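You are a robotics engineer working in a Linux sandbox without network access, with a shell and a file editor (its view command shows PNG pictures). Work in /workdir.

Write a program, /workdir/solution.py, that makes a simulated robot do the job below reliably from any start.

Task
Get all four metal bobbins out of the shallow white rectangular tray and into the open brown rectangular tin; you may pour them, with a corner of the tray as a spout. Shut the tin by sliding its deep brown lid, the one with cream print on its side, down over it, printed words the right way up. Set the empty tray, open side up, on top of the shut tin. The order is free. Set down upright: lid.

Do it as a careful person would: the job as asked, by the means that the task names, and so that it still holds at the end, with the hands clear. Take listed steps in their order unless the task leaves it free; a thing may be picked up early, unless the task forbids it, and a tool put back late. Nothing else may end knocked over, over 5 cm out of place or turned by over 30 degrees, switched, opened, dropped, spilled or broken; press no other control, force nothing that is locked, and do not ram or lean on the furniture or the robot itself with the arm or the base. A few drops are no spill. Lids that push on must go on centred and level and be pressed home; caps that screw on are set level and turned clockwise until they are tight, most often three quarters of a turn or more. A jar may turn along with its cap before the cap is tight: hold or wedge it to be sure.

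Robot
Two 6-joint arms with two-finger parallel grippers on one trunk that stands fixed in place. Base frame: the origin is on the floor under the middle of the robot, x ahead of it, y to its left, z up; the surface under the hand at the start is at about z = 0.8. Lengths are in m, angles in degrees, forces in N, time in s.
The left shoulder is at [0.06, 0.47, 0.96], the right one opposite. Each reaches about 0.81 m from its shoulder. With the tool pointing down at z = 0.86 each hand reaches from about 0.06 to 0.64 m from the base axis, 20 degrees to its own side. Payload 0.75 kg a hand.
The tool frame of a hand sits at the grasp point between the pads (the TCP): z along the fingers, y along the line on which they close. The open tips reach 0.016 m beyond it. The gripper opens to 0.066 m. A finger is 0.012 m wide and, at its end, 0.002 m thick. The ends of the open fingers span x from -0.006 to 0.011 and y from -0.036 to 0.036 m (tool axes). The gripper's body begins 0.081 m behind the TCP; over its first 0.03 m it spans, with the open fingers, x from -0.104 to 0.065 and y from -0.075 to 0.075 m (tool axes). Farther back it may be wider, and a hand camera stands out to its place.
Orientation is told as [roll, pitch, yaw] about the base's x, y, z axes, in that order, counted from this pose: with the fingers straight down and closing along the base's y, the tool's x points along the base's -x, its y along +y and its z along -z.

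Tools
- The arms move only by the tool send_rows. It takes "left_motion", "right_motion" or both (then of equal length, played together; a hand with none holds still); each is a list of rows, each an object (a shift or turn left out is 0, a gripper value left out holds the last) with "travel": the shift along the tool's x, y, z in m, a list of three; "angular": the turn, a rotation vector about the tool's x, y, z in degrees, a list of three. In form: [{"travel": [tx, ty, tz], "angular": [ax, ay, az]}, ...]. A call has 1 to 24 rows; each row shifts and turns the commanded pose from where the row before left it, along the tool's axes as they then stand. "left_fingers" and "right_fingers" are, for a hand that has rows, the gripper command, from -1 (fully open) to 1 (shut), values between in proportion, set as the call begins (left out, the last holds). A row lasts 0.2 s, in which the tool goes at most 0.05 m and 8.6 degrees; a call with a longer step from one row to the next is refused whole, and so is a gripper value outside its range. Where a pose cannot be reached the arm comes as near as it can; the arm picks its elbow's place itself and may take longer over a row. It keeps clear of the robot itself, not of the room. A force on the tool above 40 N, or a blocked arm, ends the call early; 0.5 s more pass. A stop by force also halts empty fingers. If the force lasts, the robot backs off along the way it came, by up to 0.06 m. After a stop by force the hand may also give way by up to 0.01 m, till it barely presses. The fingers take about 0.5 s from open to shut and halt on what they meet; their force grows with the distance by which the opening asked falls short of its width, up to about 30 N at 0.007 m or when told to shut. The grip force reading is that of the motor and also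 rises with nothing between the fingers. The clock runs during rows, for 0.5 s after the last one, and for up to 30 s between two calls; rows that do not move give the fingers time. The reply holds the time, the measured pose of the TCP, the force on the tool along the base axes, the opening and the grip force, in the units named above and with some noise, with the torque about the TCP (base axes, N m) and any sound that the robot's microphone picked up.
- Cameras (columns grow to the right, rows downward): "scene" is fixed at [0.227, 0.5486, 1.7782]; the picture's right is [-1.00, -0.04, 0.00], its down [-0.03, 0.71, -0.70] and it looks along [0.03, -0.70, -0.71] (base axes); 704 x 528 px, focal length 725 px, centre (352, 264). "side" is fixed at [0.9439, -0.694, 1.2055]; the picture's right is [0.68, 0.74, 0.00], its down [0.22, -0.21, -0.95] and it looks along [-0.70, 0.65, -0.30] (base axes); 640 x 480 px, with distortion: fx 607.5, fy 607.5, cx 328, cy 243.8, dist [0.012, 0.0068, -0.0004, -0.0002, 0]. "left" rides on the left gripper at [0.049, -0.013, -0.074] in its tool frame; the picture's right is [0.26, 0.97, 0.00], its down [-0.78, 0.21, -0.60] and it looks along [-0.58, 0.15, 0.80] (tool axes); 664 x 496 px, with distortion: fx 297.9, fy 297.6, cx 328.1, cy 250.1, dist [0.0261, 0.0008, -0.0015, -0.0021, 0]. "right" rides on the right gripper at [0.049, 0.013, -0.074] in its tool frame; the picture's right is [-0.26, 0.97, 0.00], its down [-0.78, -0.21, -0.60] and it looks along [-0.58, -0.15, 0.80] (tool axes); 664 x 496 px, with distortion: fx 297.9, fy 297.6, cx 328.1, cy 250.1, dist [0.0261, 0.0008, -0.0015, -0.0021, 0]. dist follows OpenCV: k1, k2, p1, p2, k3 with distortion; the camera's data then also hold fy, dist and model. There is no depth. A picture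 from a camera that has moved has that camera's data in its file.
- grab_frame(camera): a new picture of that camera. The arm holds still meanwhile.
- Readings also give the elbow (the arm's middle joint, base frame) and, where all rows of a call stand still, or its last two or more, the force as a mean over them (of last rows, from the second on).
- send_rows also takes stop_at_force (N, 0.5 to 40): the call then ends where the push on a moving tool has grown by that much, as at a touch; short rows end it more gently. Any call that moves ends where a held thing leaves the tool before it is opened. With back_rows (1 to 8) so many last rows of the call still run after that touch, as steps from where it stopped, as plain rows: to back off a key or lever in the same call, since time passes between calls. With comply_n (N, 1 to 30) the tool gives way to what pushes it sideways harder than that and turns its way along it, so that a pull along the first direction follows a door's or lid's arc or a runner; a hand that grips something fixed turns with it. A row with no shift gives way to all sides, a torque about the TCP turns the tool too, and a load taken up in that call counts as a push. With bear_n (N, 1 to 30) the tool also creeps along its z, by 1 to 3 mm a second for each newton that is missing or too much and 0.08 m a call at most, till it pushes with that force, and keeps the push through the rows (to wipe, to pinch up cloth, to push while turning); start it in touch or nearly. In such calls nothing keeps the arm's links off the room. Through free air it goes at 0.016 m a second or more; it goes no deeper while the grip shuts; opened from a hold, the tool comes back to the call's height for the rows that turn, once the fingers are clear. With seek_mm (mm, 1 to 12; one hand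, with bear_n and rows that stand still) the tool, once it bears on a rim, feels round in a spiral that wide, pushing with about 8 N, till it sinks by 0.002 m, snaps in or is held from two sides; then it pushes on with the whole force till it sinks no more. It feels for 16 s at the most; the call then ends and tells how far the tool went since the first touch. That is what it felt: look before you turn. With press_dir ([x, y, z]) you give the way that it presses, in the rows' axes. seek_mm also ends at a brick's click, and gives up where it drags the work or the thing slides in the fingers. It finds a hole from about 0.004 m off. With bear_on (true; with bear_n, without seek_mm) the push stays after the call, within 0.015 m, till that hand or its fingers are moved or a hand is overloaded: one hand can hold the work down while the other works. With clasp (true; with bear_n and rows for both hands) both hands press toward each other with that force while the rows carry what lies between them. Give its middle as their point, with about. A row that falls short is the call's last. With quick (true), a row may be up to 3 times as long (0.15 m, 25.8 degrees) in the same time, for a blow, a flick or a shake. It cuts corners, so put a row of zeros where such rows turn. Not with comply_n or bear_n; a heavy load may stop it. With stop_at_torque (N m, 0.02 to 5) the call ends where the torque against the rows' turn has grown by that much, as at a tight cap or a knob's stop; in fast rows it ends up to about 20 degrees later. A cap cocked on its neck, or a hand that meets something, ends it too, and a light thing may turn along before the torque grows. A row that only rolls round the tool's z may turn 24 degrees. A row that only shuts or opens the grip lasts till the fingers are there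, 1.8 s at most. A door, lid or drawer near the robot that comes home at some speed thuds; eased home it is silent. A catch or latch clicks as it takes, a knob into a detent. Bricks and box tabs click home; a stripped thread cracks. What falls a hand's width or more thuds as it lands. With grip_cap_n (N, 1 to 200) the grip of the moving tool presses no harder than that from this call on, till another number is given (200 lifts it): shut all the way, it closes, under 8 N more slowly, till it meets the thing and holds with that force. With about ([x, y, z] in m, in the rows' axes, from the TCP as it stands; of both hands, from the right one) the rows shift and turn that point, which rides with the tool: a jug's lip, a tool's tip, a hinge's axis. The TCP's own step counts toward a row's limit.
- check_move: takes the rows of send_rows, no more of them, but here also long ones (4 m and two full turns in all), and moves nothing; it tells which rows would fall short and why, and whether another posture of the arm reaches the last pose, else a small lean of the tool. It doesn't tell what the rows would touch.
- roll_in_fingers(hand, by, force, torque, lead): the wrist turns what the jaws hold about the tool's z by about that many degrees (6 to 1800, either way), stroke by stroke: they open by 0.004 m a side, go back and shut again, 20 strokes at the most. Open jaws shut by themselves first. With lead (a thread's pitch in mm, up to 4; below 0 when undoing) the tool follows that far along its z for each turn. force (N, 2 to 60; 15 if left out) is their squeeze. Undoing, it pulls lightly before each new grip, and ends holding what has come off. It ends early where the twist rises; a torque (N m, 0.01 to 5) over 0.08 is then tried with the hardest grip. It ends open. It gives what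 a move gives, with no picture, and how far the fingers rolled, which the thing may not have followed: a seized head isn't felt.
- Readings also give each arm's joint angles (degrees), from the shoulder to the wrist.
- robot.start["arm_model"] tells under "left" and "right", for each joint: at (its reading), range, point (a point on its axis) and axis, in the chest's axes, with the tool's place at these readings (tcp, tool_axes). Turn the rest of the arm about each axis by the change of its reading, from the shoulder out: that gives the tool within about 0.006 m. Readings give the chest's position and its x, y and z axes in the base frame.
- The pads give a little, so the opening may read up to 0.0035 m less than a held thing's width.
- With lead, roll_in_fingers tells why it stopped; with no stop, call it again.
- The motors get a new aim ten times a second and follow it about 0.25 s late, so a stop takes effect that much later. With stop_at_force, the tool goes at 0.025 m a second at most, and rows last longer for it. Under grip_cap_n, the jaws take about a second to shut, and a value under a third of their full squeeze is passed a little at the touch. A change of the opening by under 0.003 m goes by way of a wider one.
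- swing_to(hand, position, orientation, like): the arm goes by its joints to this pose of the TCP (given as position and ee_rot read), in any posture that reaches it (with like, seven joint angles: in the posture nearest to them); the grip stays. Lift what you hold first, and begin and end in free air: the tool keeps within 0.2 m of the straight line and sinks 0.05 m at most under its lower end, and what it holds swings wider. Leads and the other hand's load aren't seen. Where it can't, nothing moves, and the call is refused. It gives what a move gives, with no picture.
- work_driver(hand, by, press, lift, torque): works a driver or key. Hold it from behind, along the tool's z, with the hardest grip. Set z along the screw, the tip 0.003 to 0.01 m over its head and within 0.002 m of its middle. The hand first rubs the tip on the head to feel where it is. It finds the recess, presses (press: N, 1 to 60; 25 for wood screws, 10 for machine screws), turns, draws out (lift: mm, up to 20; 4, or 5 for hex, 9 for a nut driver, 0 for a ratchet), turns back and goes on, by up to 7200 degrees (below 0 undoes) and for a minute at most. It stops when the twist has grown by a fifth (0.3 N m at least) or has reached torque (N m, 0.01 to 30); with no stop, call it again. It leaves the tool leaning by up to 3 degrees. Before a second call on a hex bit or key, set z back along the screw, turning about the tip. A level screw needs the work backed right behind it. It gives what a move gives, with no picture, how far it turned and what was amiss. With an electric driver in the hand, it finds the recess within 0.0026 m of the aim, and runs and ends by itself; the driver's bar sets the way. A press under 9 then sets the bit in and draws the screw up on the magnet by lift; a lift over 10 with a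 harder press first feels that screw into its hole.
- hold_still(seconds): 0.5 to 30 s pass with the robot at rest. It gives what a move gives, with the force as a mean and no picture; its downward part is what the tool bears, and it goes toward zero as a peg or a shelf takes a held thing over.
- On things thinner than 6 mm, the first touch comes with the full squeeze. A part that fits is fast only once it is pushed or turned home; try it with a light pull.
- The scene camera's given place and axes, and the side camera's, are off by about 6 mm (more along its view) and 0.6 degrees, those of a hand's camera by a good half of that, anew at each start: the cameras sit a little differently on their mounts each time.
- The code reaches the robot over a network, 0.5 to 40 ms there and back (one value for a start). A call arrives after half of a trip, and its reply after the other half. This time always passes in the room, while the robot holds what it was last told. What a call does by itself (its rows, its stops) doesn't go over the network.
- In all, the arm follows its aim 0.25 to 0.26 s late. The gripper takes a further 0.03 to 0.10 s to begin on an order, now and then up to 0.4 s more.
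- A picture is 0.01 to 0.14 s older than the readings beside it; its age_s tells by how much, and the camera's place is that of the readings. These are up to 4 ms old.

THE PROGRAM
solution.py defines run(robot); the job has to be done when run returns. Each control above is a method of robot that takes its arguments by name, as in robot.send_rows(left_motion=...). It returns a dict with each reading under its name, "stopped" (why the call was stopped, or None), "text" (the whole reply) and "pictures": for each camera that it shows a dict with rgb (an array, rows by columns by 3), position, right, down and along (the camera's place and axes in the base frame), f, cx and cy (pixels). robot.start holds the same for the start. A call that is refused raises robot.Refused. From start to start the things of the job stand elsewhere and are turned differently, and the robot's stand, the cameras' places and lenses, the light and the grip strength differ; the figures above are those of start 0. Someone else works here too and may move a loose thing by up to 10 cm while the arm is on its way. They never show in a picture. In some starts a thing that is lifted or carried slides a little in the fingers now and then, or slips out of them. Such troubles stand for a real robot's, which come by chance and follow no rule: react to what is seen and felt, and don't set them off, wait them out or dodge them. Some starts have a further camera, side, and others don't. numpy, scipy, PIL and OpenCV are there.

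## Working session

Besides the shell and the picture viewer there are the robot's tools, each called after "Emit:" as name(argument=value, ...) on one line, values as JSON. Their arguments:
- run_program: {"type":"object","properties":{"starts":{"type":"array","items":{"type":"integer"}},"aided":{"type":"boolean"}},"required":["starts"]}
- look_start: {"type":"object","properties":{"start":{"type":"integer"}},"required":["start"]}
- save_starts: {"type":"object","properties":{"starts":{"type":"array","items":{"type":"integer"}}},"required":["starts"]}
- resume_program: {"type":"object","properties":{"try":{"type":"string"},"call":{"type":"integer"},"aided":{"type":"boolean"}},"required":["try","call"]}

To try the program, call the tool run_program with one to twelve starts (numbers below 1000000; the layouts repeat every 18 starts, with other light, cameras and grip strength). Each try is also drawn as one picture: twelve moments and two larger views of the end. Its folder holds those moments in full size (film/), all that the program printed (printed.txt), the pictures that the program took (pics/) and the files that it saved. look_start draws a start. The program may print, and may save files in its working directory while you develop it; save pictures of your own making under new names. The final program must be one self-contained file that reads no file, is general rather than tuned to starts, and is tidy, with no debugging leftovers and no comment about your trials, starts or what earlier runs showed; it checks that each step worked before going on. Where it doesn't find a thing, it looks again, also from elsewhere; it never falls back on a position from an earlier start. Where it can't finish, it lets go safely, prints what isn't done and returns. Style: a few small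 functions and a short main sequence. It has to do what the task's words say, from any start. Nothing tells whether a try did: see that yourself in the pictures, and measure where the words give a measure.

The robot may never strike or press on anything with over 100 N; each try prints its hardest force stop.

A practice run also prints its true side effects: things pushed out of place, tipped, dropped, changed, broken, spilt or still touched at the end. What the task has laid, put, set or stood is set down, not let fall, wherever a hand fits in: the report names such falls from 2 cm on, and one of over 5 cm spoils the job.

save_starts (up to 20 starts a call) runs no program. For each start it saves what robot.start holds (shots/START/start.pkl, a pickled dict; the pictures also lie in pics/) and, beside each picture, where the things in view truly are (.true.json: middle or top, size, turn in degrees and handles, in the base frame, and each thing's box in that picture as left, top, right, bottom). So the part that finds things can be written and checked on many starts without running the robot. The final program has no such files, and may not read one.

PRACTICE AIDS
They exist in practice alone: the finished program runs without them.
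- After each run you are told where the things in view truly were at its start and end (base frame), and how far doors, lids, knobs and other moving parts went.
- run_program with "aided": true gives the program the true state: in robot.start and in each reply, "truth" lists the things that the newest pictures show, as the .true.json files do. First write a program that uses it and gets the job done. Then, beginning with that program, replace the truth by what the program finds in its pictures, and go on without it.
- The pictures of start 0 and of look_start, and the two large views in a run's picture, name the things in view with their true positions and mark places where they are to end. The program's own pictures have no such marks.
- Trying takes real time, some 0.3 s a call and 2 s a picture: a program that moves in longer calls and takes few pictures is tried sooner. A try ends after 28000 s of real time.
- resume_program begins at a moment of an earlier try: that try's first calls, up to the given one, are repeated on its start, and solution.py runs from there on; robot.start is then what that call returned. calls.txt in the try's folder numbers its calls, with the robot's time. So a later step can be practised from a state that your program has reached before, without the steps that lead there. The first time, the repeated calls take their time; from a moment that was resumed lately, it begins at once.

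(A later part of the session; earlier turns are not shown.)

```bash
cd /workdir; for s in 163 164 176; do echo == $s; grep -v "spot.* \(tin\|tray\) " runs/020_start$s/debug.txt | sed 's/:: time.*right_position/ /; s/right_ft_torque.*right_joint/ /; s/ base \[.*//' | cut -c1-130 | awk '/turned over/{f=1} f' | grep -v "^ *\(File\|~\|\^\)" | head -$([ $s = 163 ] && echo 40 || echo 130) | tail -$([ $s = 163 ] && echo 40 || echo 75); done
```

```text
== 163
the lid has turned over
   spot 43 right lid True share 0.84 at 0.395 -0.177 61.1 moved 0.8 true err [-6.9  0.9] 1.1
   spot 45 right lid True share 0.99 at 0.396 -0.176 60.9 moved 1.1 true err [-6.3  1.9] 0.9
   spot 47 right lid True share 0.82 at 0.397 -0.176 59.7 moved 0.4 true err [-5.3  1.8] -0.3
      g49 z 0.908 err [ 0.8 -0.6 -0.8] [ 0.1 -0.1 -0. ] F 6.0 w 0.0663 
      g50 z 0.894 err [ 0.5  0.7 -0.8] [-0.2  0.2 -0. ] F 5.7 w 0.0663 
      g51 z 0.882 err [-0.4  0.   0.3] [-0.  0. -0.] F 5.4 w 0.0663 
      g52 z 0.872 err [0.2 0.3 0.9] [ 0.1 -0.  -0. ] F 7.4 w 0.0662 
      g53 z 0.873 err [-2.3  0.2  0.2] [0.  0.3 0.3] F 0.7 w 0.0663 
      g54 z 0.872 err [-0.4 -0.   0.6] [0.3 0.  0.5] F 1.6 w 0.0663 
      g55 z 0.869 err [0.3 2.7 3.4] [ 0.3 -0.1  0.7] F 6.6 w 0.0663 
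      g56 z 0.861 err [ 4.8  0.4 12.4] [ 0.8 -1.1  0.4] F 23.2 w 0.0663 
   !! stopped 57 stopped in row 3 (right hand): the force on the tool passed its limit at 44 N (the readings are from after the st
stopped in row 3 (right hand): the force on the tool passed its limit at 44 N (the readings are from after the stop); the commande
      g58 z 0.880 err [-3.4 -1.1 -4.7] [-0.6  0.8 -0. ] F -7.8 w 0.0659 
      g59 z 0.892 err [-2.   0.3 -3.4] [-0.2  0.5 -0. ] F -8.5 w 0.0659 
      g60 z 0.909 err [-0.6  0.6  0.7] [ 0.1 -0.1 -0. ] F -9.2 w 0.0659 
   spot 63 right lid True share 1.00 at 0.427 -0.186 53.6 moved 31.7 true err [-5.1  2.1] -0.4
LOC 63 [1] [ 0.43 -0.19 53.64] ([0.432, -0.188, 0.829], 54.0, 90)
the lid has turned over
   spot 65 right lid True share 0.99 at 0.427 -0.186 53.9 moved 0.5 true err [-4.6  2.4] -0.1
      g67 z 0.908 err [ 0.7  1.3 -0.4] [-0.1 -0.1 -0.1] F 6.1 w 0.0659 
      g68 z 0.894 err [-0.1 -1.6 -0.6] [-0.1  0.3 -0.1] F 5.8 w 0.0659 
      g69 z 0.882 err [-0.4  0.3  0.7] [ 0.  -0.2 -0. ] F 6.4 w 0.0659 
      g70 z 0.872 err [-0.1  0.5  1.7] [-0.1 -0.  -0. ] F 7.9 w 0.0659 
      g71 z 0.873 err [ 3.1 -0.7  1.7] [ 0.1 -0.3 -0.2] F 2.2 w 0.0661 
      g72 z 0.872 err [-1.7  2.4  2.9] [ 0.4 -0.6 -0. ] F 3.5 w 0.0659 
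      g73 z 0.869 err [0.3 1.  4.8] [ 0.6 -0.2  0.1] F 6.8 w 0.0661 
      g74 z 0.861 err [-2.3  0.6 -1.5] [-0.4  0.  -0. ] F 5.5 w 0.0661 
      g75 z 0.853 err [-0.2 -0.2  0.6] [-0.3 -0.  -0. ] F 5.9 w 0.0661 
      g76 z 0.845 err [-1.1  1.6 -0.8] [0.1 0.1 0.4] F 4.7 w 0.0661 
      g77 z 0.845 err [-0.8 -1.3 -4.5] [-0.5  0.1  0.1] F -4.2 w 0.0661 
      g78 z 0.851 err [-0.8 -2.5 -2.4] [-0.7  0.2  0.1] F -6.3 w 0.0661 
      g79 z 0.855 err [-2.9 -1.9 -0.9] [-0.5  0.4 -0. ] F -8.5 w 0.0661 
      g80 z 0.867 err [-0.9  0.3  1.4] [-0.1  0.  -0. ] F -10.4 w 0.0661 
      g81 z 0.884 err [-1.3 -0.1 -0.5] [-0.1  0.  -0. ] F -9.0 w 0.0661 
   spot 84 right lid True share 1.00 at 0.409 -0.176 53.5 moved 21.9 true err [-4.9  0.4] -0.5
LOC 84 [2] [ 0.41 -0.18 53.46] ([0.414, -0.176, 0.837], 54.0, 180)
the lid has turned over
   spot 86 right lid True share 1.00 at 0.409 -0.175 53.4 moved 0.5 true err [-5.  1.] -0.6
== 164
      g63 z 0.853 err [1.9 0.6 5.5] [ 0.5 -0.6  0.2] F 3.5 w 0.0661 
      g64 z 0.845 err [0.4 0.4 1.7] [ 0.1 -0.1 -0.3] F 5.4 w 0.0661 
      g65 z 0.845 err [-0.5  1.  -0.5] [-0.1 -0.   0.1] F 5.1 w 0.0661 
      g66 z 0.851 err [-1.  -2.4 -3.7] [-0.4  0.3  0.2] F -7.2 w 0.0661 
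      g67 z 0.853 err [-1.6 -2.1 -2.1] [-0.5  0.2  0. ] F -8.0 w 0.0661 
      g68 z 0.865 err [-0.6 -0.   1. ] [ 0.3 -0.2 -0.2] F -8.6 w 0.0661 
      g69 z 0.882 err [ 0.2 -0.3 -0.2] [-0.1  0.1  0.3] F -8.4 w 0.0661 
   spot 72 right lid True share 1.00 at 0.329 -0.111 64.6 moved 16.1 true err [9.  1.3] 0.6
LOC 72 [2] [ 0.33 -0.11 64.56] ([0.32, -0.112, 0.837], 64.0, 180)
the lid has turned over
   spot 74 right lid True share 1.00 at 0.329 -0.111 64.6 moved 0.5 true err [8.7 1. ] 0.6
   spot 76 right lid True share 0.98 at 0.329 -0.111 64.6 moved 0.4 true err [8.5 1.3] 0.6
   spot 78 right lid True share 0.99 at 0.329 -0.110 64.6 moved 0.1 true err [9.  2.2] 0.6
      g80 z 0.899 err [ 0.2  1.2 -2.1] [ 0.1 -0.   0.1] F 5.7 w 0.0661 
      g81 z 0.885 err [-1.  -0.   0.9] [ 0.1 -0.   0.2] F 6.1 w 0.0661 
      g82 z 0.873 err [-0.5 -0.1 -0.1] [0.1 0.  0.2] F 6.2 w 0.0661 
      g83 z 0.863 err [ 0.4  0.2 -0.2] [0.1 0.  0.2] F 6.4 w 0.0661 
   grip 84 right 0 -> 0.0571 force 32.9
      g85 z 0.867 err [-1.6 -2.2 -5.3] [-0.5  0.4  0. ] F -8.3 w 0.0571 rel [0. 0. 0.] dyaw 0.0 tilt 179 179
      g86 z 0.879 err [-0.1 -0.3 -0.8] [-0.2  0.2  0.1] F -9.0 w 0.0571 rel [0. 0. 0.] dyaw 0.0 tilt 180 180
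      g87 z 0.896 err [-0.3 -1.1 -0.2] [ 0.1 -0.1 -0.4] F -9.2 w 0.0571 rel [0. 0. 0.] dyaw 0.0 tilt 180 180
   load 90 lid change [ 5.53  0.71  1.62 -0.04  0.71 -0.24] rel [0. 0. 0.] dyaw 0.0 tilt 126 126
      g91 z 0.882 err [1.3 1.7 2. ] [ 0.1 -0.1 -0.1] F 11.7 w 0.0571 rel [0. 0. 0.] dyaw 0.0 tilt 126 126
      g92 z 0.872 err [ 2.3  2.7 10.1] [ 1.1 -0.8 -0.1] F 19.9 w 0.0571 rel [0. 0. 0.] dyaw 0.0 tilt 126 126
the right hand met something
      g93 z 0.888 err [-3.5 -2.3 -6.7] [-0.7  0.8  0.1] F -5.7 w 0.0571 rel [0. 0. 0.] dyaw 0.0 tilt 126 126
      g94 z 0.900 err [-2.9 -1.  -5.4] [-0.6  0.8  0.3] F -9.4 w 0.0571 rel [0. 0. 0.] dyaw 0.0 tilt 126 126
      g95 z 0.917 err [0.3 0.1 0.8] [-0.2 -0.1 -0.2] F -8.6 w 0.0571 rel [0. 0. 0.] dyaw 0.0 tilt 126 126
   load 98 lid change [-0.21  0.32 -0.02 -0.02  0.13 -0.02] rel [0. 0. 0.] dyaw 0.0 tilt 126 126
      g99 z 0.882 err [-0.8  0.1  0.2] [0.4 0.1 0.1] F 4.9 w 0.0571 rel [0. 0. 0.] dyaw 0.0 tilt 126 126
      g100 z 0.872 err [1.2 1.1 8.8] [ 0.5 -0.1  0.3] F 14.0 w 0.0571 rel [0. 0. 0.] dyaw 0.0 tilt 126 126
the right hand met something
      g101 z 0.887 err [-0.1 -0.3 -5.1] [-0.4  0.4  0.2] F -6.2 w 0.0571 rel [0. 0. 0.] dyaw 0.0 tilt 126 126
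      g102 z 0.899 err [-0.3 -0.5 -1.5] [-0.1  0.3  0. ] F -6.8 w 0.0571 rel [0. 0. 0.] dyaw 0.0 tilt 126 126
      g103 z 0.916 err [-0.5 -2.  -2.3] [-0.3  0.2  0.1] F -8.3 w 0.0571 rel [0. 0. 0.] dyaw 0.0 tilt 126 126
   load 106 lid change [-0.12 -0.17  0.14  0.01 -0.31 -0.02] rel [0. 0. 0.] dyaw 0.0 tilt 126 126
      g107 z 0.882 err [0.5 2.2 5.1] [ 0.5 -0.3  0.3] F 4.5 w 0.0571 rel [0. 0. 0.] dyaw 0.0 tilt 126 126
      g108 z 0.872 err [-0.  -0.   0.1] [-0.1 -0.2  0.1] F 3.8 w 0.0571 rel [0. 0. 0.] dyaw 0.0 tilt 125 125
      g109 z 0.865 err [ 0.4 -0.6 -0.7] [-0.1 -0.2  0.1] F 3.6 w 0.0571 rel [0. 0. 0.] dyaw 0.0 tilt 125 125
      g110 z 0.860 err [ 0.2 -0.8  1.1] [-0.2  0.   0.2] F 6.7 w 0.0571 rel [0. 0. 0.] dyaw 0.0 tilt 125 125
      g112 z 0.863 err [ 0.1 -2.8 -1.8] [-0.4  0.2 -0.3] F -8.4 w 0.0662 
      g113 z 0.869 err [ 0.2 -0.8 -0.5] [-0.4  0.1  0.1] F -8.2 w 0.0662 
      g114 z 0.879 err [-0.8  0.8 -1.2] [-0.1  0.   0.3] F -7.7 w 0.0662 
   spot 117 right lid True share 1.00 at 0.350 -0.117 60.3 moved 66.3 true err [8.5 1.9] 0.3
LOC 117 [1] [ 0.35 -0.12 60.31] ([0.341, -0.119, 0.829], 60.0, 90)
the lid has turned over
   spot 119 right lid True share 0.81 at 0.350 -0.116 60.4 moved 0.8 true err [8.7 2.8] 0.4
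      g121 z 0.907 err [1.1 0.1 2. ] [ 0.3 -0.2 -0. ] F 5.6 w 0.0662 
      g122 z 0.893 err [ 0.8 -0.7  0.6] [0.1 0.  0.1] F 4.7 w 0.0662 
      g123 z 0.881 err [-0.2  0.5  0.2] [-0.1 -0.   0.2] F 5.1 w 0.0662 
      g124 z 0.871 err [-0.1  0.7  3.9] [0.2 0.  0.2] F 11.0 w 0.0662 
      g125 z 0.872 err [-1.   1.4  2. ] [0.4 0.  0.1] F 4.9 w 0.0658 
      g126 z 0.871 err [1.3 0.1 1.3] [ 0.4 -0.1 -0. ] F 6.3 w 0.0658 
      g127 z 0.868 err [-2.6 -1.6 -6.7] [-0.8  0.7  0.5] F 0.7 w 0.066 
      g128 z 0.860 err [ 0.1 -0.2  0.7] [0.3 0.3 0. ] F 2.3 w 0.066 
      g129 z 0.852 err [1.6 1.6 2.3] [ 0.4 -0.4  0. ] F 5.8 w 0.066 
      g130 z 0.844 err [-0.1  0.4  0. ] [ 0.1 -0.   0.5] F 5.0 w 0.066 
      g131 z 0.844 err [-2.2 -1.3 -2.6] [-0.2  0.2  0.4] F 0.6 w 0.066 
      g132 z 0.850 err [-1.   0.1 -0.9] [0.1 0.1 0.5] F 0.7 w 0.066 
      g133 z 0.855 err [ 1.4 -1.1 -1.9] [-0.3  0.3  0.3] F -6.2 w 0.066 
      g134 z 0.867 err [-0.3 -2.1 -2.2] [-0.2  0.2 -0.1] F -7.4 w 0.066 
      g135 z 0.884 err [-0.  -0.7 -0.3] [-0.1  0.3 -0.1] F -8.2 w 0.066 
   spot 138 right lid False share 0.00 at 0.350 -0.116 60.4 moved 0.0 true err [18.7 72.8] -11.6
   spot 140 right lid True share 1.00 at 0.341 -0.189 72.6 moved 72.9 true err [9.8 0.4] 0.6
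LOC 140 [2] [ 0.34 -0.19 72.56] ([0.331, -0.189, 0.837], 72.0, 180)
the lid has turned over
Traceback (most recent call last):
KeyError

right [ 0.16 -0.03 -0.28  1.51 -3.76  1.95  0.75  0.07] [-2.09  0.36  1.43 -0.04  0.04  0.16]
left [ 0.06  0.08 -0.16  2.04 -0.33 -0.44 -0.02  0.  ] [ 0.12  1.14  3.21 -0.01 -0.13 -0.24]
== 176
      g86 z 0.871 err [ 0.1 -0.  -1.8] [ 0.  -0.   0.2] F 3.9 w 0.0571 rel [0. 0. 0.] dyaw 0.0 tilt 125 125
      g87 z 0.864 err [ 0.2 -1.1 -0.6] [-0.2  0.1  0. ] F 4.3 w 0.0571 rel [0. 0. 0.] dyaw 0.0 tilt 125 125
      g88 z 0.859 err [-0.  -2.1 -0.3] [-0.3  0.1 -0.2] F 4.6 w 0.0571 rel [0. 0. 0.] dyaw 0.0 tilt 125 125
      g90 z 0.861 err [-0.5  0.5 -2.2] [-0.   0.2 -0. ] F -8.9 w 0.066 
      g91 z 0.868 err [-0.3  1.   1.1] [0.1 0.1 0. ] F -8.1 w 0.066 
      g92 z 0.878 err [-0.1 -0.6 -0.5] [0.1 0.1 0. ] F -7.8 w 0.066 
   spot 95 right lid True share 0.99 at 0.386 -0.092 89.2 moved 60.4 true err [-0.2  4.8] 0.2
LOC 95 [1] [ 0.39 -0.09 89.18] ([0.386, -0.097, 0.829], 89.0, 90)
the lid has turned over
   spot 97 right lid True share 0.81 at 0.386 -0.092 89.0 moved 0.3 true err [-0.4  4.6] -0.0
      g99 z 0.907 err [-0.8 -0.8 -1.9] [-0.5  0.3  0.2] F 3.0 w 0.066 
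      g100 z 0.893 err [0.2 0.6 2.4] [ 0.2 -0.2  0. ] F 5.7 w 0.066 
      g101 z 0.881 err [-0.6  0.6  0. ] [ 0.1 -0.1 -0.1] F 5.4 w 0.066 
      g102 z 0.871 err [-0.4  0.5  2.8] [ 0.2 -0.1 -0.2] F 11.0 w 0.066 
      g103 z 0.872 err [3.5 0.9 2.6] [ 0.6 -0.6 -0.3] F 2.1 w 0.066 
      g104 z 0.871 err [-1.2  0.7  3.6] [0.2 0.1 0.2] F 2.9 w 0.066 
      g105 z 0.868 err [-2.5  0.8  4.1] [ 0.4 -0.1 -0.1] F 3.3 w 0.066 
      g106 z 0.860 err [0.4 2.7 9.2] [ 0.8 -0.6  0. ] F 8.2 w 0.066 
      g107 z 0.852 err [ 1.1 -0.5 -4.2] [-0.2 -0.1  0.3] F 2.8 w 0.066 
      g108 z 0.844 err [ 1.  -0.7 -0.7] [ 0.   0.2 -0. ] F 4.9 w 0.066 
      g109 z 0.844 err [-0.8 -1.  -3.8] [-0.6  0.4  0.2] F -4.4 w 0.066 
      g110 z 0.850 err [-1.   0.3  0.4] [-0.  -0.1 -0.1] F -2.7 w 0.066 
      g111 z 0.857 err [-1.  -1.1  0.1] [-0.2  0.2 -0. ] F -9.4 w 0.066 
      g112 z 0.869 err [-1.  -0.8  0.3] [ 0.   0.1 -0. ] F -8.7 w 0.066 
      g113 z 0.886 err [-0.7  0.2 -0.2] [0.  0.2 0.3] F -9.1 w 0.066 
   spot 116 right lid True share 1.00 at 0.404 -0.089 90.0 moved 18.3 true err [0.7 4.5] 1.0
LOC 116 [1] [ 0.4  -0.09 90.04] ([0.403, -0.094, 0.829], 89.0, 90)
the lid has turned over
   spot 118 right lid True share 0.99 at 0.404 -0.090 89.9 moved 0.3 true err [1.  4.5] 0.9
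      g120 z 0.908 err [-0.7  2.   5.6] [ 0.6 -0.5  0.1] F 5.1 w 0.066 
      g121 z 0.894 err [ 1.3 -0.9  0.5] [ 0.3 -0.3  0.1] F 6.3 w 0.066 
      g122 z 0.882 err [ 0.2 -2.2 -2.4] [-0.4  0.3  0. ] F 6.1 w 0.066 
      g123 z 0.872 err [-0.3 -0.6  2.6] [-0.3  0.3  0. ] F 7.4 w 0.0656 
      g124 z 0.873 err [4.1 0.2 2.4] [ 0.7 -0.8  0.2] F 2.7 w 0.066 
      g125 z 0.872 err [-0.9  1.3  3.4] [ 0.5 -0.4 -0.2] F 3.6 w 0.066 
      g126 z 0.869 err [-1.9  1.9  4. ] [ 0.1  0.2 -0.2] F 6.0 w 0.066 
      g127 z 0.861 err [-0.6  1.3  5.4] [ 0.8 -0.4  0. ] F 6.9 w 0.066 
      g128 z 0.853 err [-0.1 -0.8 -0.9] [-0.2  0.1 -0. ] F 5.0 w 0.066 
      g129 z 0.845 err [ 0.1 -0.3  0.1] [-0.1 -0.1 -0. ] F 6.0 w 0.066 
      g130 z 0.845 err [-0.4  0.1 -1.4] [-0.1  0.2  0. ] F -3.3 w 0.066 
      g131 z 0.851 err [ 0.1 -0.1  0. ] [ 0.2  0.  -0.1] F -3.2 w 0.066 
      g132 z 0.857 err [-1.2  0.1 -0.5] [ 0.2 -0.2  0. ] F -5.9 w 0.066 
      g133 z 0.869 err [-1.6 -2.6 -2.2] [-0.5  0.3 -0. ] F -8.3 w 0.066 
      g134 z 0.886 err [ 0.4 -0.2  0.7] [-0.1  0.1  0. ] F -8.4 w 0.066 
   spot 137 right lid True share 1.00 at 0.410 -0.088 90.7 moved 6.7 true err [0.4 5.2] 0.7
LOC 137 [1] [ 0.41 -0.09 90.72] ([0.41, -0.093, 0.829], 90.0, 90)
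the lid has turned over
   spot 139 right lid True share 1.00 at 0.411 -0.088 90.7 moved 0.4 true err [0.8 5.1] 0.7
      g141 z 0.908 err [-0.7  1.3  2.5] [ 0.7 -0.2 -0.1] F 5.6 w 0.066 
      g142 z 0.894 err [-0.9 -0.9  1.1] [-0.2 -0.   0.2] F 5.6 w 0.066 
      g143 z 0.882 err [-2.4 -0.  -0.9] [-0.1  0.3 -0. ] F 4.2 w 0.066 
      g144 z 0.872 err [-1.7  1.1  2.5] [ 0.1  0.3 -0.1] F 15.1 w 0.0659 
      g145 z 0.873 err [2.3 1.5 2.6] [ 0.6 -0.5  0. ] F 3.5 w 0.066 
      g146 z 0.872 err [-0.2  1.2  3.5] [ 0.3 -0.6  0. ] F 4.4 w 0.0661 
      g147 z 0.869 err [-1.1  1.3  4.4] [ 0.3 -0.   0.1] F 3.6 w 0.0661 
      g148 z 0.861 err [-2.2  1.   5.5] [ 0.7 -0.2  0.1] F 7.1 w 0.0661 
      g149 z 0.853 err [-0.3  0.1 -1.6] [-0.2  0.2  0.1] F 5.3 w 0.0661 
      g150 z 0.845 err [ 0.6 -0.6 -0.2] [-0.2  0.2  0. ] F 5.4 w 0.0661 
      g151 z 0.845 err [ 0.4 -2.  -3.1] [-0.3  0.  -0. ] F -3.8 w 0.0661 
      g152 z 0.851 err [-0.2  1.9  1.2] [ 0.2  0.  -0. ] F -3.0 w 0.0661 
      g153 z 0.858 err [-2.2 -2.2 -0.7] [-0.4  0.3  0. ] F -9.1 w 0.0661 
      g154 z 0.870 err [-0.8  0.3 -0.2] [-0.3  0.2 -0.2] F -9.3 w 0.0661 
      g155 z 0.887 err [-1.  -1.3 -1.1] [-0.3  0.2 -0.3] F -9.5 w 0.0661 
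   spot 158 right lid True share 1.00 at 0.433 -0.087 90.7 moved 22.6 true err [-0.6  5.2] 0.7
LOC 158 [1] [ 0.43 -0.09 90.71] ([0.434, -0.092, 0.829], 90.0, 90)
the lid has turned over
Traceback (most recent call last):
KeyError

right [ 0.02 -0.02 -0.11  1.28 -0.47  3.85 -0.36 -0.23] [-1.34  1.64 -3.07 -0.07 -0.28  0.05]
left [0. 0. 0. 0. 0. 0. 0. 0.] [0. 0. 0. 0. 0. 0.]
```

```bash
cd /workdir; ls; ls src dev; wc -l src/*.py; cat dev/build.sh; cat dev/sub.py
```

```text
__pycache__
dev
pics
runs
shots
solution.py
src
src_v0
src_v1
src_v2
src_v3
src_v4
start0
dev:
a1.py
a2.py
a3.py
a4.py
a5.py
a6.py
a7.py
a8.py
b1.py
b2.py
b3.py
b4.py
b5.py
b6.py
b7.py
bench.py
build.sh
e2.py
e3.py
e4.py
e5.py
explib.py
kin.py
lag.py
lib.py
logs.py
ls.py
mkset.py
mont.py
ov.py
sab1.py
sab2.py
sab3.py
sab4.py
sab5.py
sub.py
t1.py
t10.py
t11.py
t12.py
t13.py
t14.py
t15.py
t16.py
t17.py
t18.py
t19.py
t2.py
t20.py
t21.py
t22.py
t23.py
t24.py
t3.py
t4.py
t5.py
t6.py
t7.py
t8.py
t9.py
v2.py
vis.py
xl.py
z_log.py

src:
a_geom.py
b_arm.py
c_vision.py
d_world.py
e_cell.py
f_steps.py
   82 src/a_geom.py
  194 src/b_arm.py
  256 src/c_vision.py
  165 src/d_world.py
  242 src/e_cell.py
  336 src/f_steps.py
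 1275 total
#!/bin/sh
cd /workdir; if [ "$1" = final ]; then cat src/[a-y]_*.py > solution.py; else cat src/[a-y]_*.py dev/z_log.py > solution.py; fi; python3 -m py_compile solution.py && wc -l solution.py
def sub(f,a,b):
    f='/workdir/src/'+f if '/' not in f else f
    s=open(f).read(); assert s.count(a)==1,(f,a,s.count(a)); open(f,'w').write(s.replace(a,b))
```

```bash
cd /workdir; cat src/a_geom.py src/b_arm.py
```

```text
import contextlib
import copy
import itertools
from types import SimpleNamespace

import cv2
import numpy as np
from scipy.spatial.transform import Rotation as Rot

TABLE = 0.8
UP = np.array([0., 0, 1])


# ---------------------------------------------------------------- poses

def pose(p=(0, 0, 0), turn=(0, 0, 0)):
    """4x4 pose from a place and a rotation vector in degrees."""
    T = np.eye(4)
    T[:3, :3] = cv2.Rodrigues(np.radians(np.array(turn, float)))[0]
    T[:3, 3] = p
    return T


def spin(angle):
    return pose(turn=(0, 0, angle))


def nudge(six):
    return pose(six[:3], six[3:])


def unit(vectors):
    return vectors / (np.linalg.norm(vectors, axis=-1, keepdims=True) + 1e-12)


def inv(T):
    U = np.eye(4)
    U[:3, :3] = T[:3, :3].T
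    U[:3, 3] = -T[:3, :3].T @ T[:3, 3]
    return U


def apply(T, points):
    return np.asarray(points) @ T[:3, :3].T + T[:3, 3]


def twist(T):
    """Place and rotation vector (degrees) of a pose, as six numbers."""
    return np.r_[T[:3, 3], Rot.from_matrix(T[:3, :3]).as_rotvec(degrees=True)]


def shifted(T, by):
    return pose(by) @ T


def bearing(way):
    return np.degrees(np.arctan2(way[1], way[0]))


def heading(T):
    return bearing(T[:, 0])


def wrap(angle, period=360):
    return (angle + period / 2) % period - period / 2


def apart(a, b):
    """Distance between two places as seen from above."""
    return np.hypot(a[0] - b[0], a[1] - b[1])


def grid(xs, ys, z):
    return np.stack(np.meshgrid(xs, ys, [z], indexing='ij'), -1)[:, :, 0]


def ring(length, width, radius, z):
    """Points around a rounded rectangle."""
    angles = np.radians([90 * corner + part for corner in range(4) for part in (1, 30, 60, 89)])
    ways = np.c_[np.cos(angles), np.sin(angles), 0 * angles]
    points = np.sign(ways) * (np.array([length, width, 0]) / 2 - radius) + radius * ways + z * UP
    return np.linspace(points, np.roll(points, 1, 0), 4, endpoint=False).reshape(-1, 3)


# ---------------------------------------------------------------- arms

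JOINTS = [0, 1, 3, 4, 5, 6]
FLIP = np.diag([-1., 1, -1, 1])
OPEN, EMPTY = .066, .001  # the widest opening, and one below which nothing is held
PINCH = np.array([.0025, 0, .015])  # where the fingertips meet, in the tool frame
# How far a joint's aim leads it while it turns up, and down, and the most that is ever asked.
LEAD_UP = np.array([.08, .15, .15, 0, 0, .15])
LEAD_DOWN = np.array([-.08, -1, 0, -.1, -.1, -.15])
LEAD_MOST = np.array([.7, 3, 2.2, 1.2, 1.5, 1])


class Trouble(Exception):
    """A step did not work out."""


class OutOfReach(Trouble):
    """No arm can do what a step needs."""


def pinching(place, yaw, lean=(0, 0, 0)):
    """Tool pose with the fingertips at a place: pointing down, turned by yaw, then leant."""
    return pose(place, lean) @ spin(yaw) @ FLIP @ pose(-PINCH)


class Chain:
    """Kinematics of one arm; angles are in degrees."""

    def __init__(self, start, hand):
        model = start['arm_model'][hand]
        chest = pose(start['chest position'])
        chest[:3, :3] = np.array(start['chest axes']).T
        self.zero = np.array(model['at'])[JOINTS]
        self.limits = np.array(model['range'])[JOINTS]
        self.points = apply(chest, model['point'])[JOINTS]
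        axes = np.array(model['axis'])[JOINTS] @ chest[:3, :3].T
        self.axes = axes / np.linalg.norm(axes, axis=1)[:, None]
        self.tool = pose(apply(chest, model['tcp']))
        self.tool[:3, :3] = Rot.from_matrix(chest[:3, :3] @ np.array(model['tool_axes']).T).as_matrix()

    def links(self, q):
        """Tool pose, and the point and axis of each joint."""
        T, points, axes = np.eye(4), [], []
        for point, axis, angle in zip(self.points, self.axes, q - self.zero):
            points.append(apply(T, point))
            axes.append(T[:3, :3] @ axis)
            turn = pose(turn=axis * angle)
            turn[:3, 3] = point - turn[:3, :3] @ point
            T = T @ turn
        return T @ self.tool, np.array(points), np.array(axes)

    def forward(self, q):
        return self.links(q)[0]

    def inverse(self, goal, q):
        """Joint angles near q that give this tool pose, or None."""
        for _ in range(25):
            T, points, axes = self.links(q)
            miss = np.r_[goal[:3, 3] - T[:3, 3], cv2.Rodrigues(goal[:3, :3] @ T[:3, :3].T)[0][:, 0]]
            if np.abs(miss).max() < 2e-5:
                return q
            J = np.c_[np.cross(axes, T[:3, 3] - points), axes].T
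            step = np.degrees(np.linalg.solve(J.T @ J + 1e-7 * np.eye(6), J.T @ miss))
            q = q + step / max(1, np.abs(step).max() / 25)
        return None


class Arm:
    """One arm, moved by true tool poses; the world knows its errors."""

    def __init__(self, robot, world, hand):
        self.robot, self.world, self.hand = robot, world, hand
        self.chain = Chain(robot.start, hand)
        self.shoulder = self.chain.points[1]
        self.side = 1 if hand == 'left' else -1
        self.read(robot.start)
        self.aim = self.q
        self.opening = OPEN   # as last ordered
        self.load = None      # the thing in the fingers
        self.held = None      # its pose in the tool frame
        self.source = None    # and where it stood
        self.calibrated = False

    def read(self, reply):
        T = pose(reply[self.hand + '_position'])
        T[:3, :3] = Rot.from_euler('xyz', reply[self.hand + '_ee_rot'], degrees=True).as_matrix() @ FLIP[:3, :3]
        angles = np.array(reply[self.hand + '_joint angles'])[JOINTS]
        finer = self.chain.inverse(T, angles)
        self.q = angles if finer is None else finer
        self.width = reply[self.hand + '_width']

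    def pose(self, q=None):
        """True pose of the tool, now or at other joint readings."""
        q = self.q if q is None else q
        return self.chain.forward(q + self.world.joint_errors(self, q))

    def outward(self, place):
        return unit((place - self.shoulder) * [1, 1, 0])

    def wrist(self, T):
        """Where the wrist is from the shoulder, with the tool at this pose."""
        return apply(T, [0, 0, -.2]) - self.shoulder

    def solve(self, goal, spare=0):
        """Joint readings that put the tool at the goal, with so many degrees to spare, or None."""
        if np.linalg.norm(self.wrist(goal)) > .602 - spare / 1000:
            return None
        waist = bearing(self.wrist(goal))
        q = self.chain.inverse(goal, np.array([waist, 20, 75, 0, 90, wrap(waist - heading(goal @ FLIP))]))
        if q is None:
            return None
        q[5] = wrap(q[5])
        q = q - self.world.joint_errors(self, q)
        low, high = self.chain.limits.T
        return q if q[2] > 18 and abs(q[3]) < 80 and np.all((q > low + 3 + spare) & (q < high - 3 - spare)) else None

    def need(self, goal):
        q = self.solve(goal)
        if q is None:
            raise OutOfReach(f'the {self.hand} arm does not reach')
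        return q

    def command(self, rows, opening):
        """Plays rows; the fingers go to the opening meanwhile, unless that is None."""
        order = {self.hand + '_motion': rows}
        if opening not in (None, self.opening):
            order[self.hand + '_fingers'], self.opening = 1 - 2 * opening / OPEN, opening
        reply = self.robot.send_rows(**order)
        self.read(reply)
        if reply['stopped'] or 'out of reach' in reply['text']:
            self.aim = self.q
            raise Trouble(reply['stopped'] or f'the {self.hand} arm fell short')

    def rows(self, first, last, pace):
        """Rows that turn the joints evenly from one aim to another, by at most `pace` metres each."""
        change = twist(inv(self.chain.forward(first)) @ self.chain.forward(last))
        least = max(np.linalg.norm(change[:3]) / pace, np.abs(last - first).max() / (pace * 180))
        for count in itertools.count(int(least) + 1):
            path = [self.chain.forward(q) for q in np.linspace(first, last, count + 1)]
            steps = np.array([twist(inv(a) @ b) for a, b in zip(path, path[1:])])
            if np.all(np.linalg.norm(steps.reshape(-1, 2, 3), axis=2) < [.049, 8.4]):
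                return [{'travel': step[:3].tolist(), 'angular': step[3:].tolist()} for step in steps]

    def send(self, aims, pace, opening=None):
        rows = [row for first, last in zip([self.aim] + aims, aims) for row in self.rows(first, last, pace)]
        for first in range(0, len(rows), 24):
            self.command(rows[first:first + 24], opening)
        self.aim = aims[-1]
        if self.load and self.width < EMPTY:
            raise Trouble(f'the {self.load.name} has slipped out')

    def travel(self, *goals, opening=None):
        angles = [self.need(goal) for goal in goals]
        aims = [q + np.where(q > before, LEAD_UP, LEAD_DOWN) for before, q in zip([self.q] + angles, angles)]
        self.send(aims, .025 if self.load else .04, opening)

    def creep(self, goal):
        """Goes to a near pose, making up for the joints' friction."""
        q = self.need(goal)
        lead = np.clip(self.aim - self.q, -LEAD_MOST, LEAD_MOST)
        lead = np.where(q - self.q > LEAD_MOST / 10, np.maximum(lead, LEAD_UP), lead)
        lead = np.where(self.q - q > LEAD_MOST / 10, np.minimum(lead, LEAD_DOWN), lead)
        self.send([q + lead], .008)

    def glide(self, goals):
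        """Follows near poses closely; gives up where the tool is held back."""
        for count, goal in enumerate(goals):
            sinking = count and goal[2, 3] < self.pose()[2, 3]
            self.creep(goal)
            if sinking and self.pose()[2, 3] - goal[2, 3] > .007:
                raise Trouble(f'the {self.hand} hand met something')

    def approach(self, goal, way, distance, opening=None):
        """Comes to the goal from so far along this way."""
        self.travel(shifted(goal, way * distance), opening=opening)
        self.glide([shifted(goal, way * part) for part in (.07, .052, .036, .022, .01, 0) if part < distance - .008])

    def settle(self, goal):
        """Creeps on where friction has left the fingertips short of the goal."""
        miss = apply(self.pose(), PINCH) - apply(goal, PINCH)
        if np.linalg.norm(miss[:2]) > .003 or miss[2] > .004:
            self.creep(goal)

    def withdraw(self, way, distance):
        start = self.pose()
        while self.solve(shifted(start, way * distance)) is None and way @ self.outward(start[:3, 3]) > -1:
            way = way - .2 * self.outward(start[:3, 3])
        self.glide([shifted(start, way * part) for part in (.006, .018, .035) if part < distance])
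        self.travel(shifted(start, way * distance))

    def grip(self, opening):
        self.command([{}, {}], opening)
```

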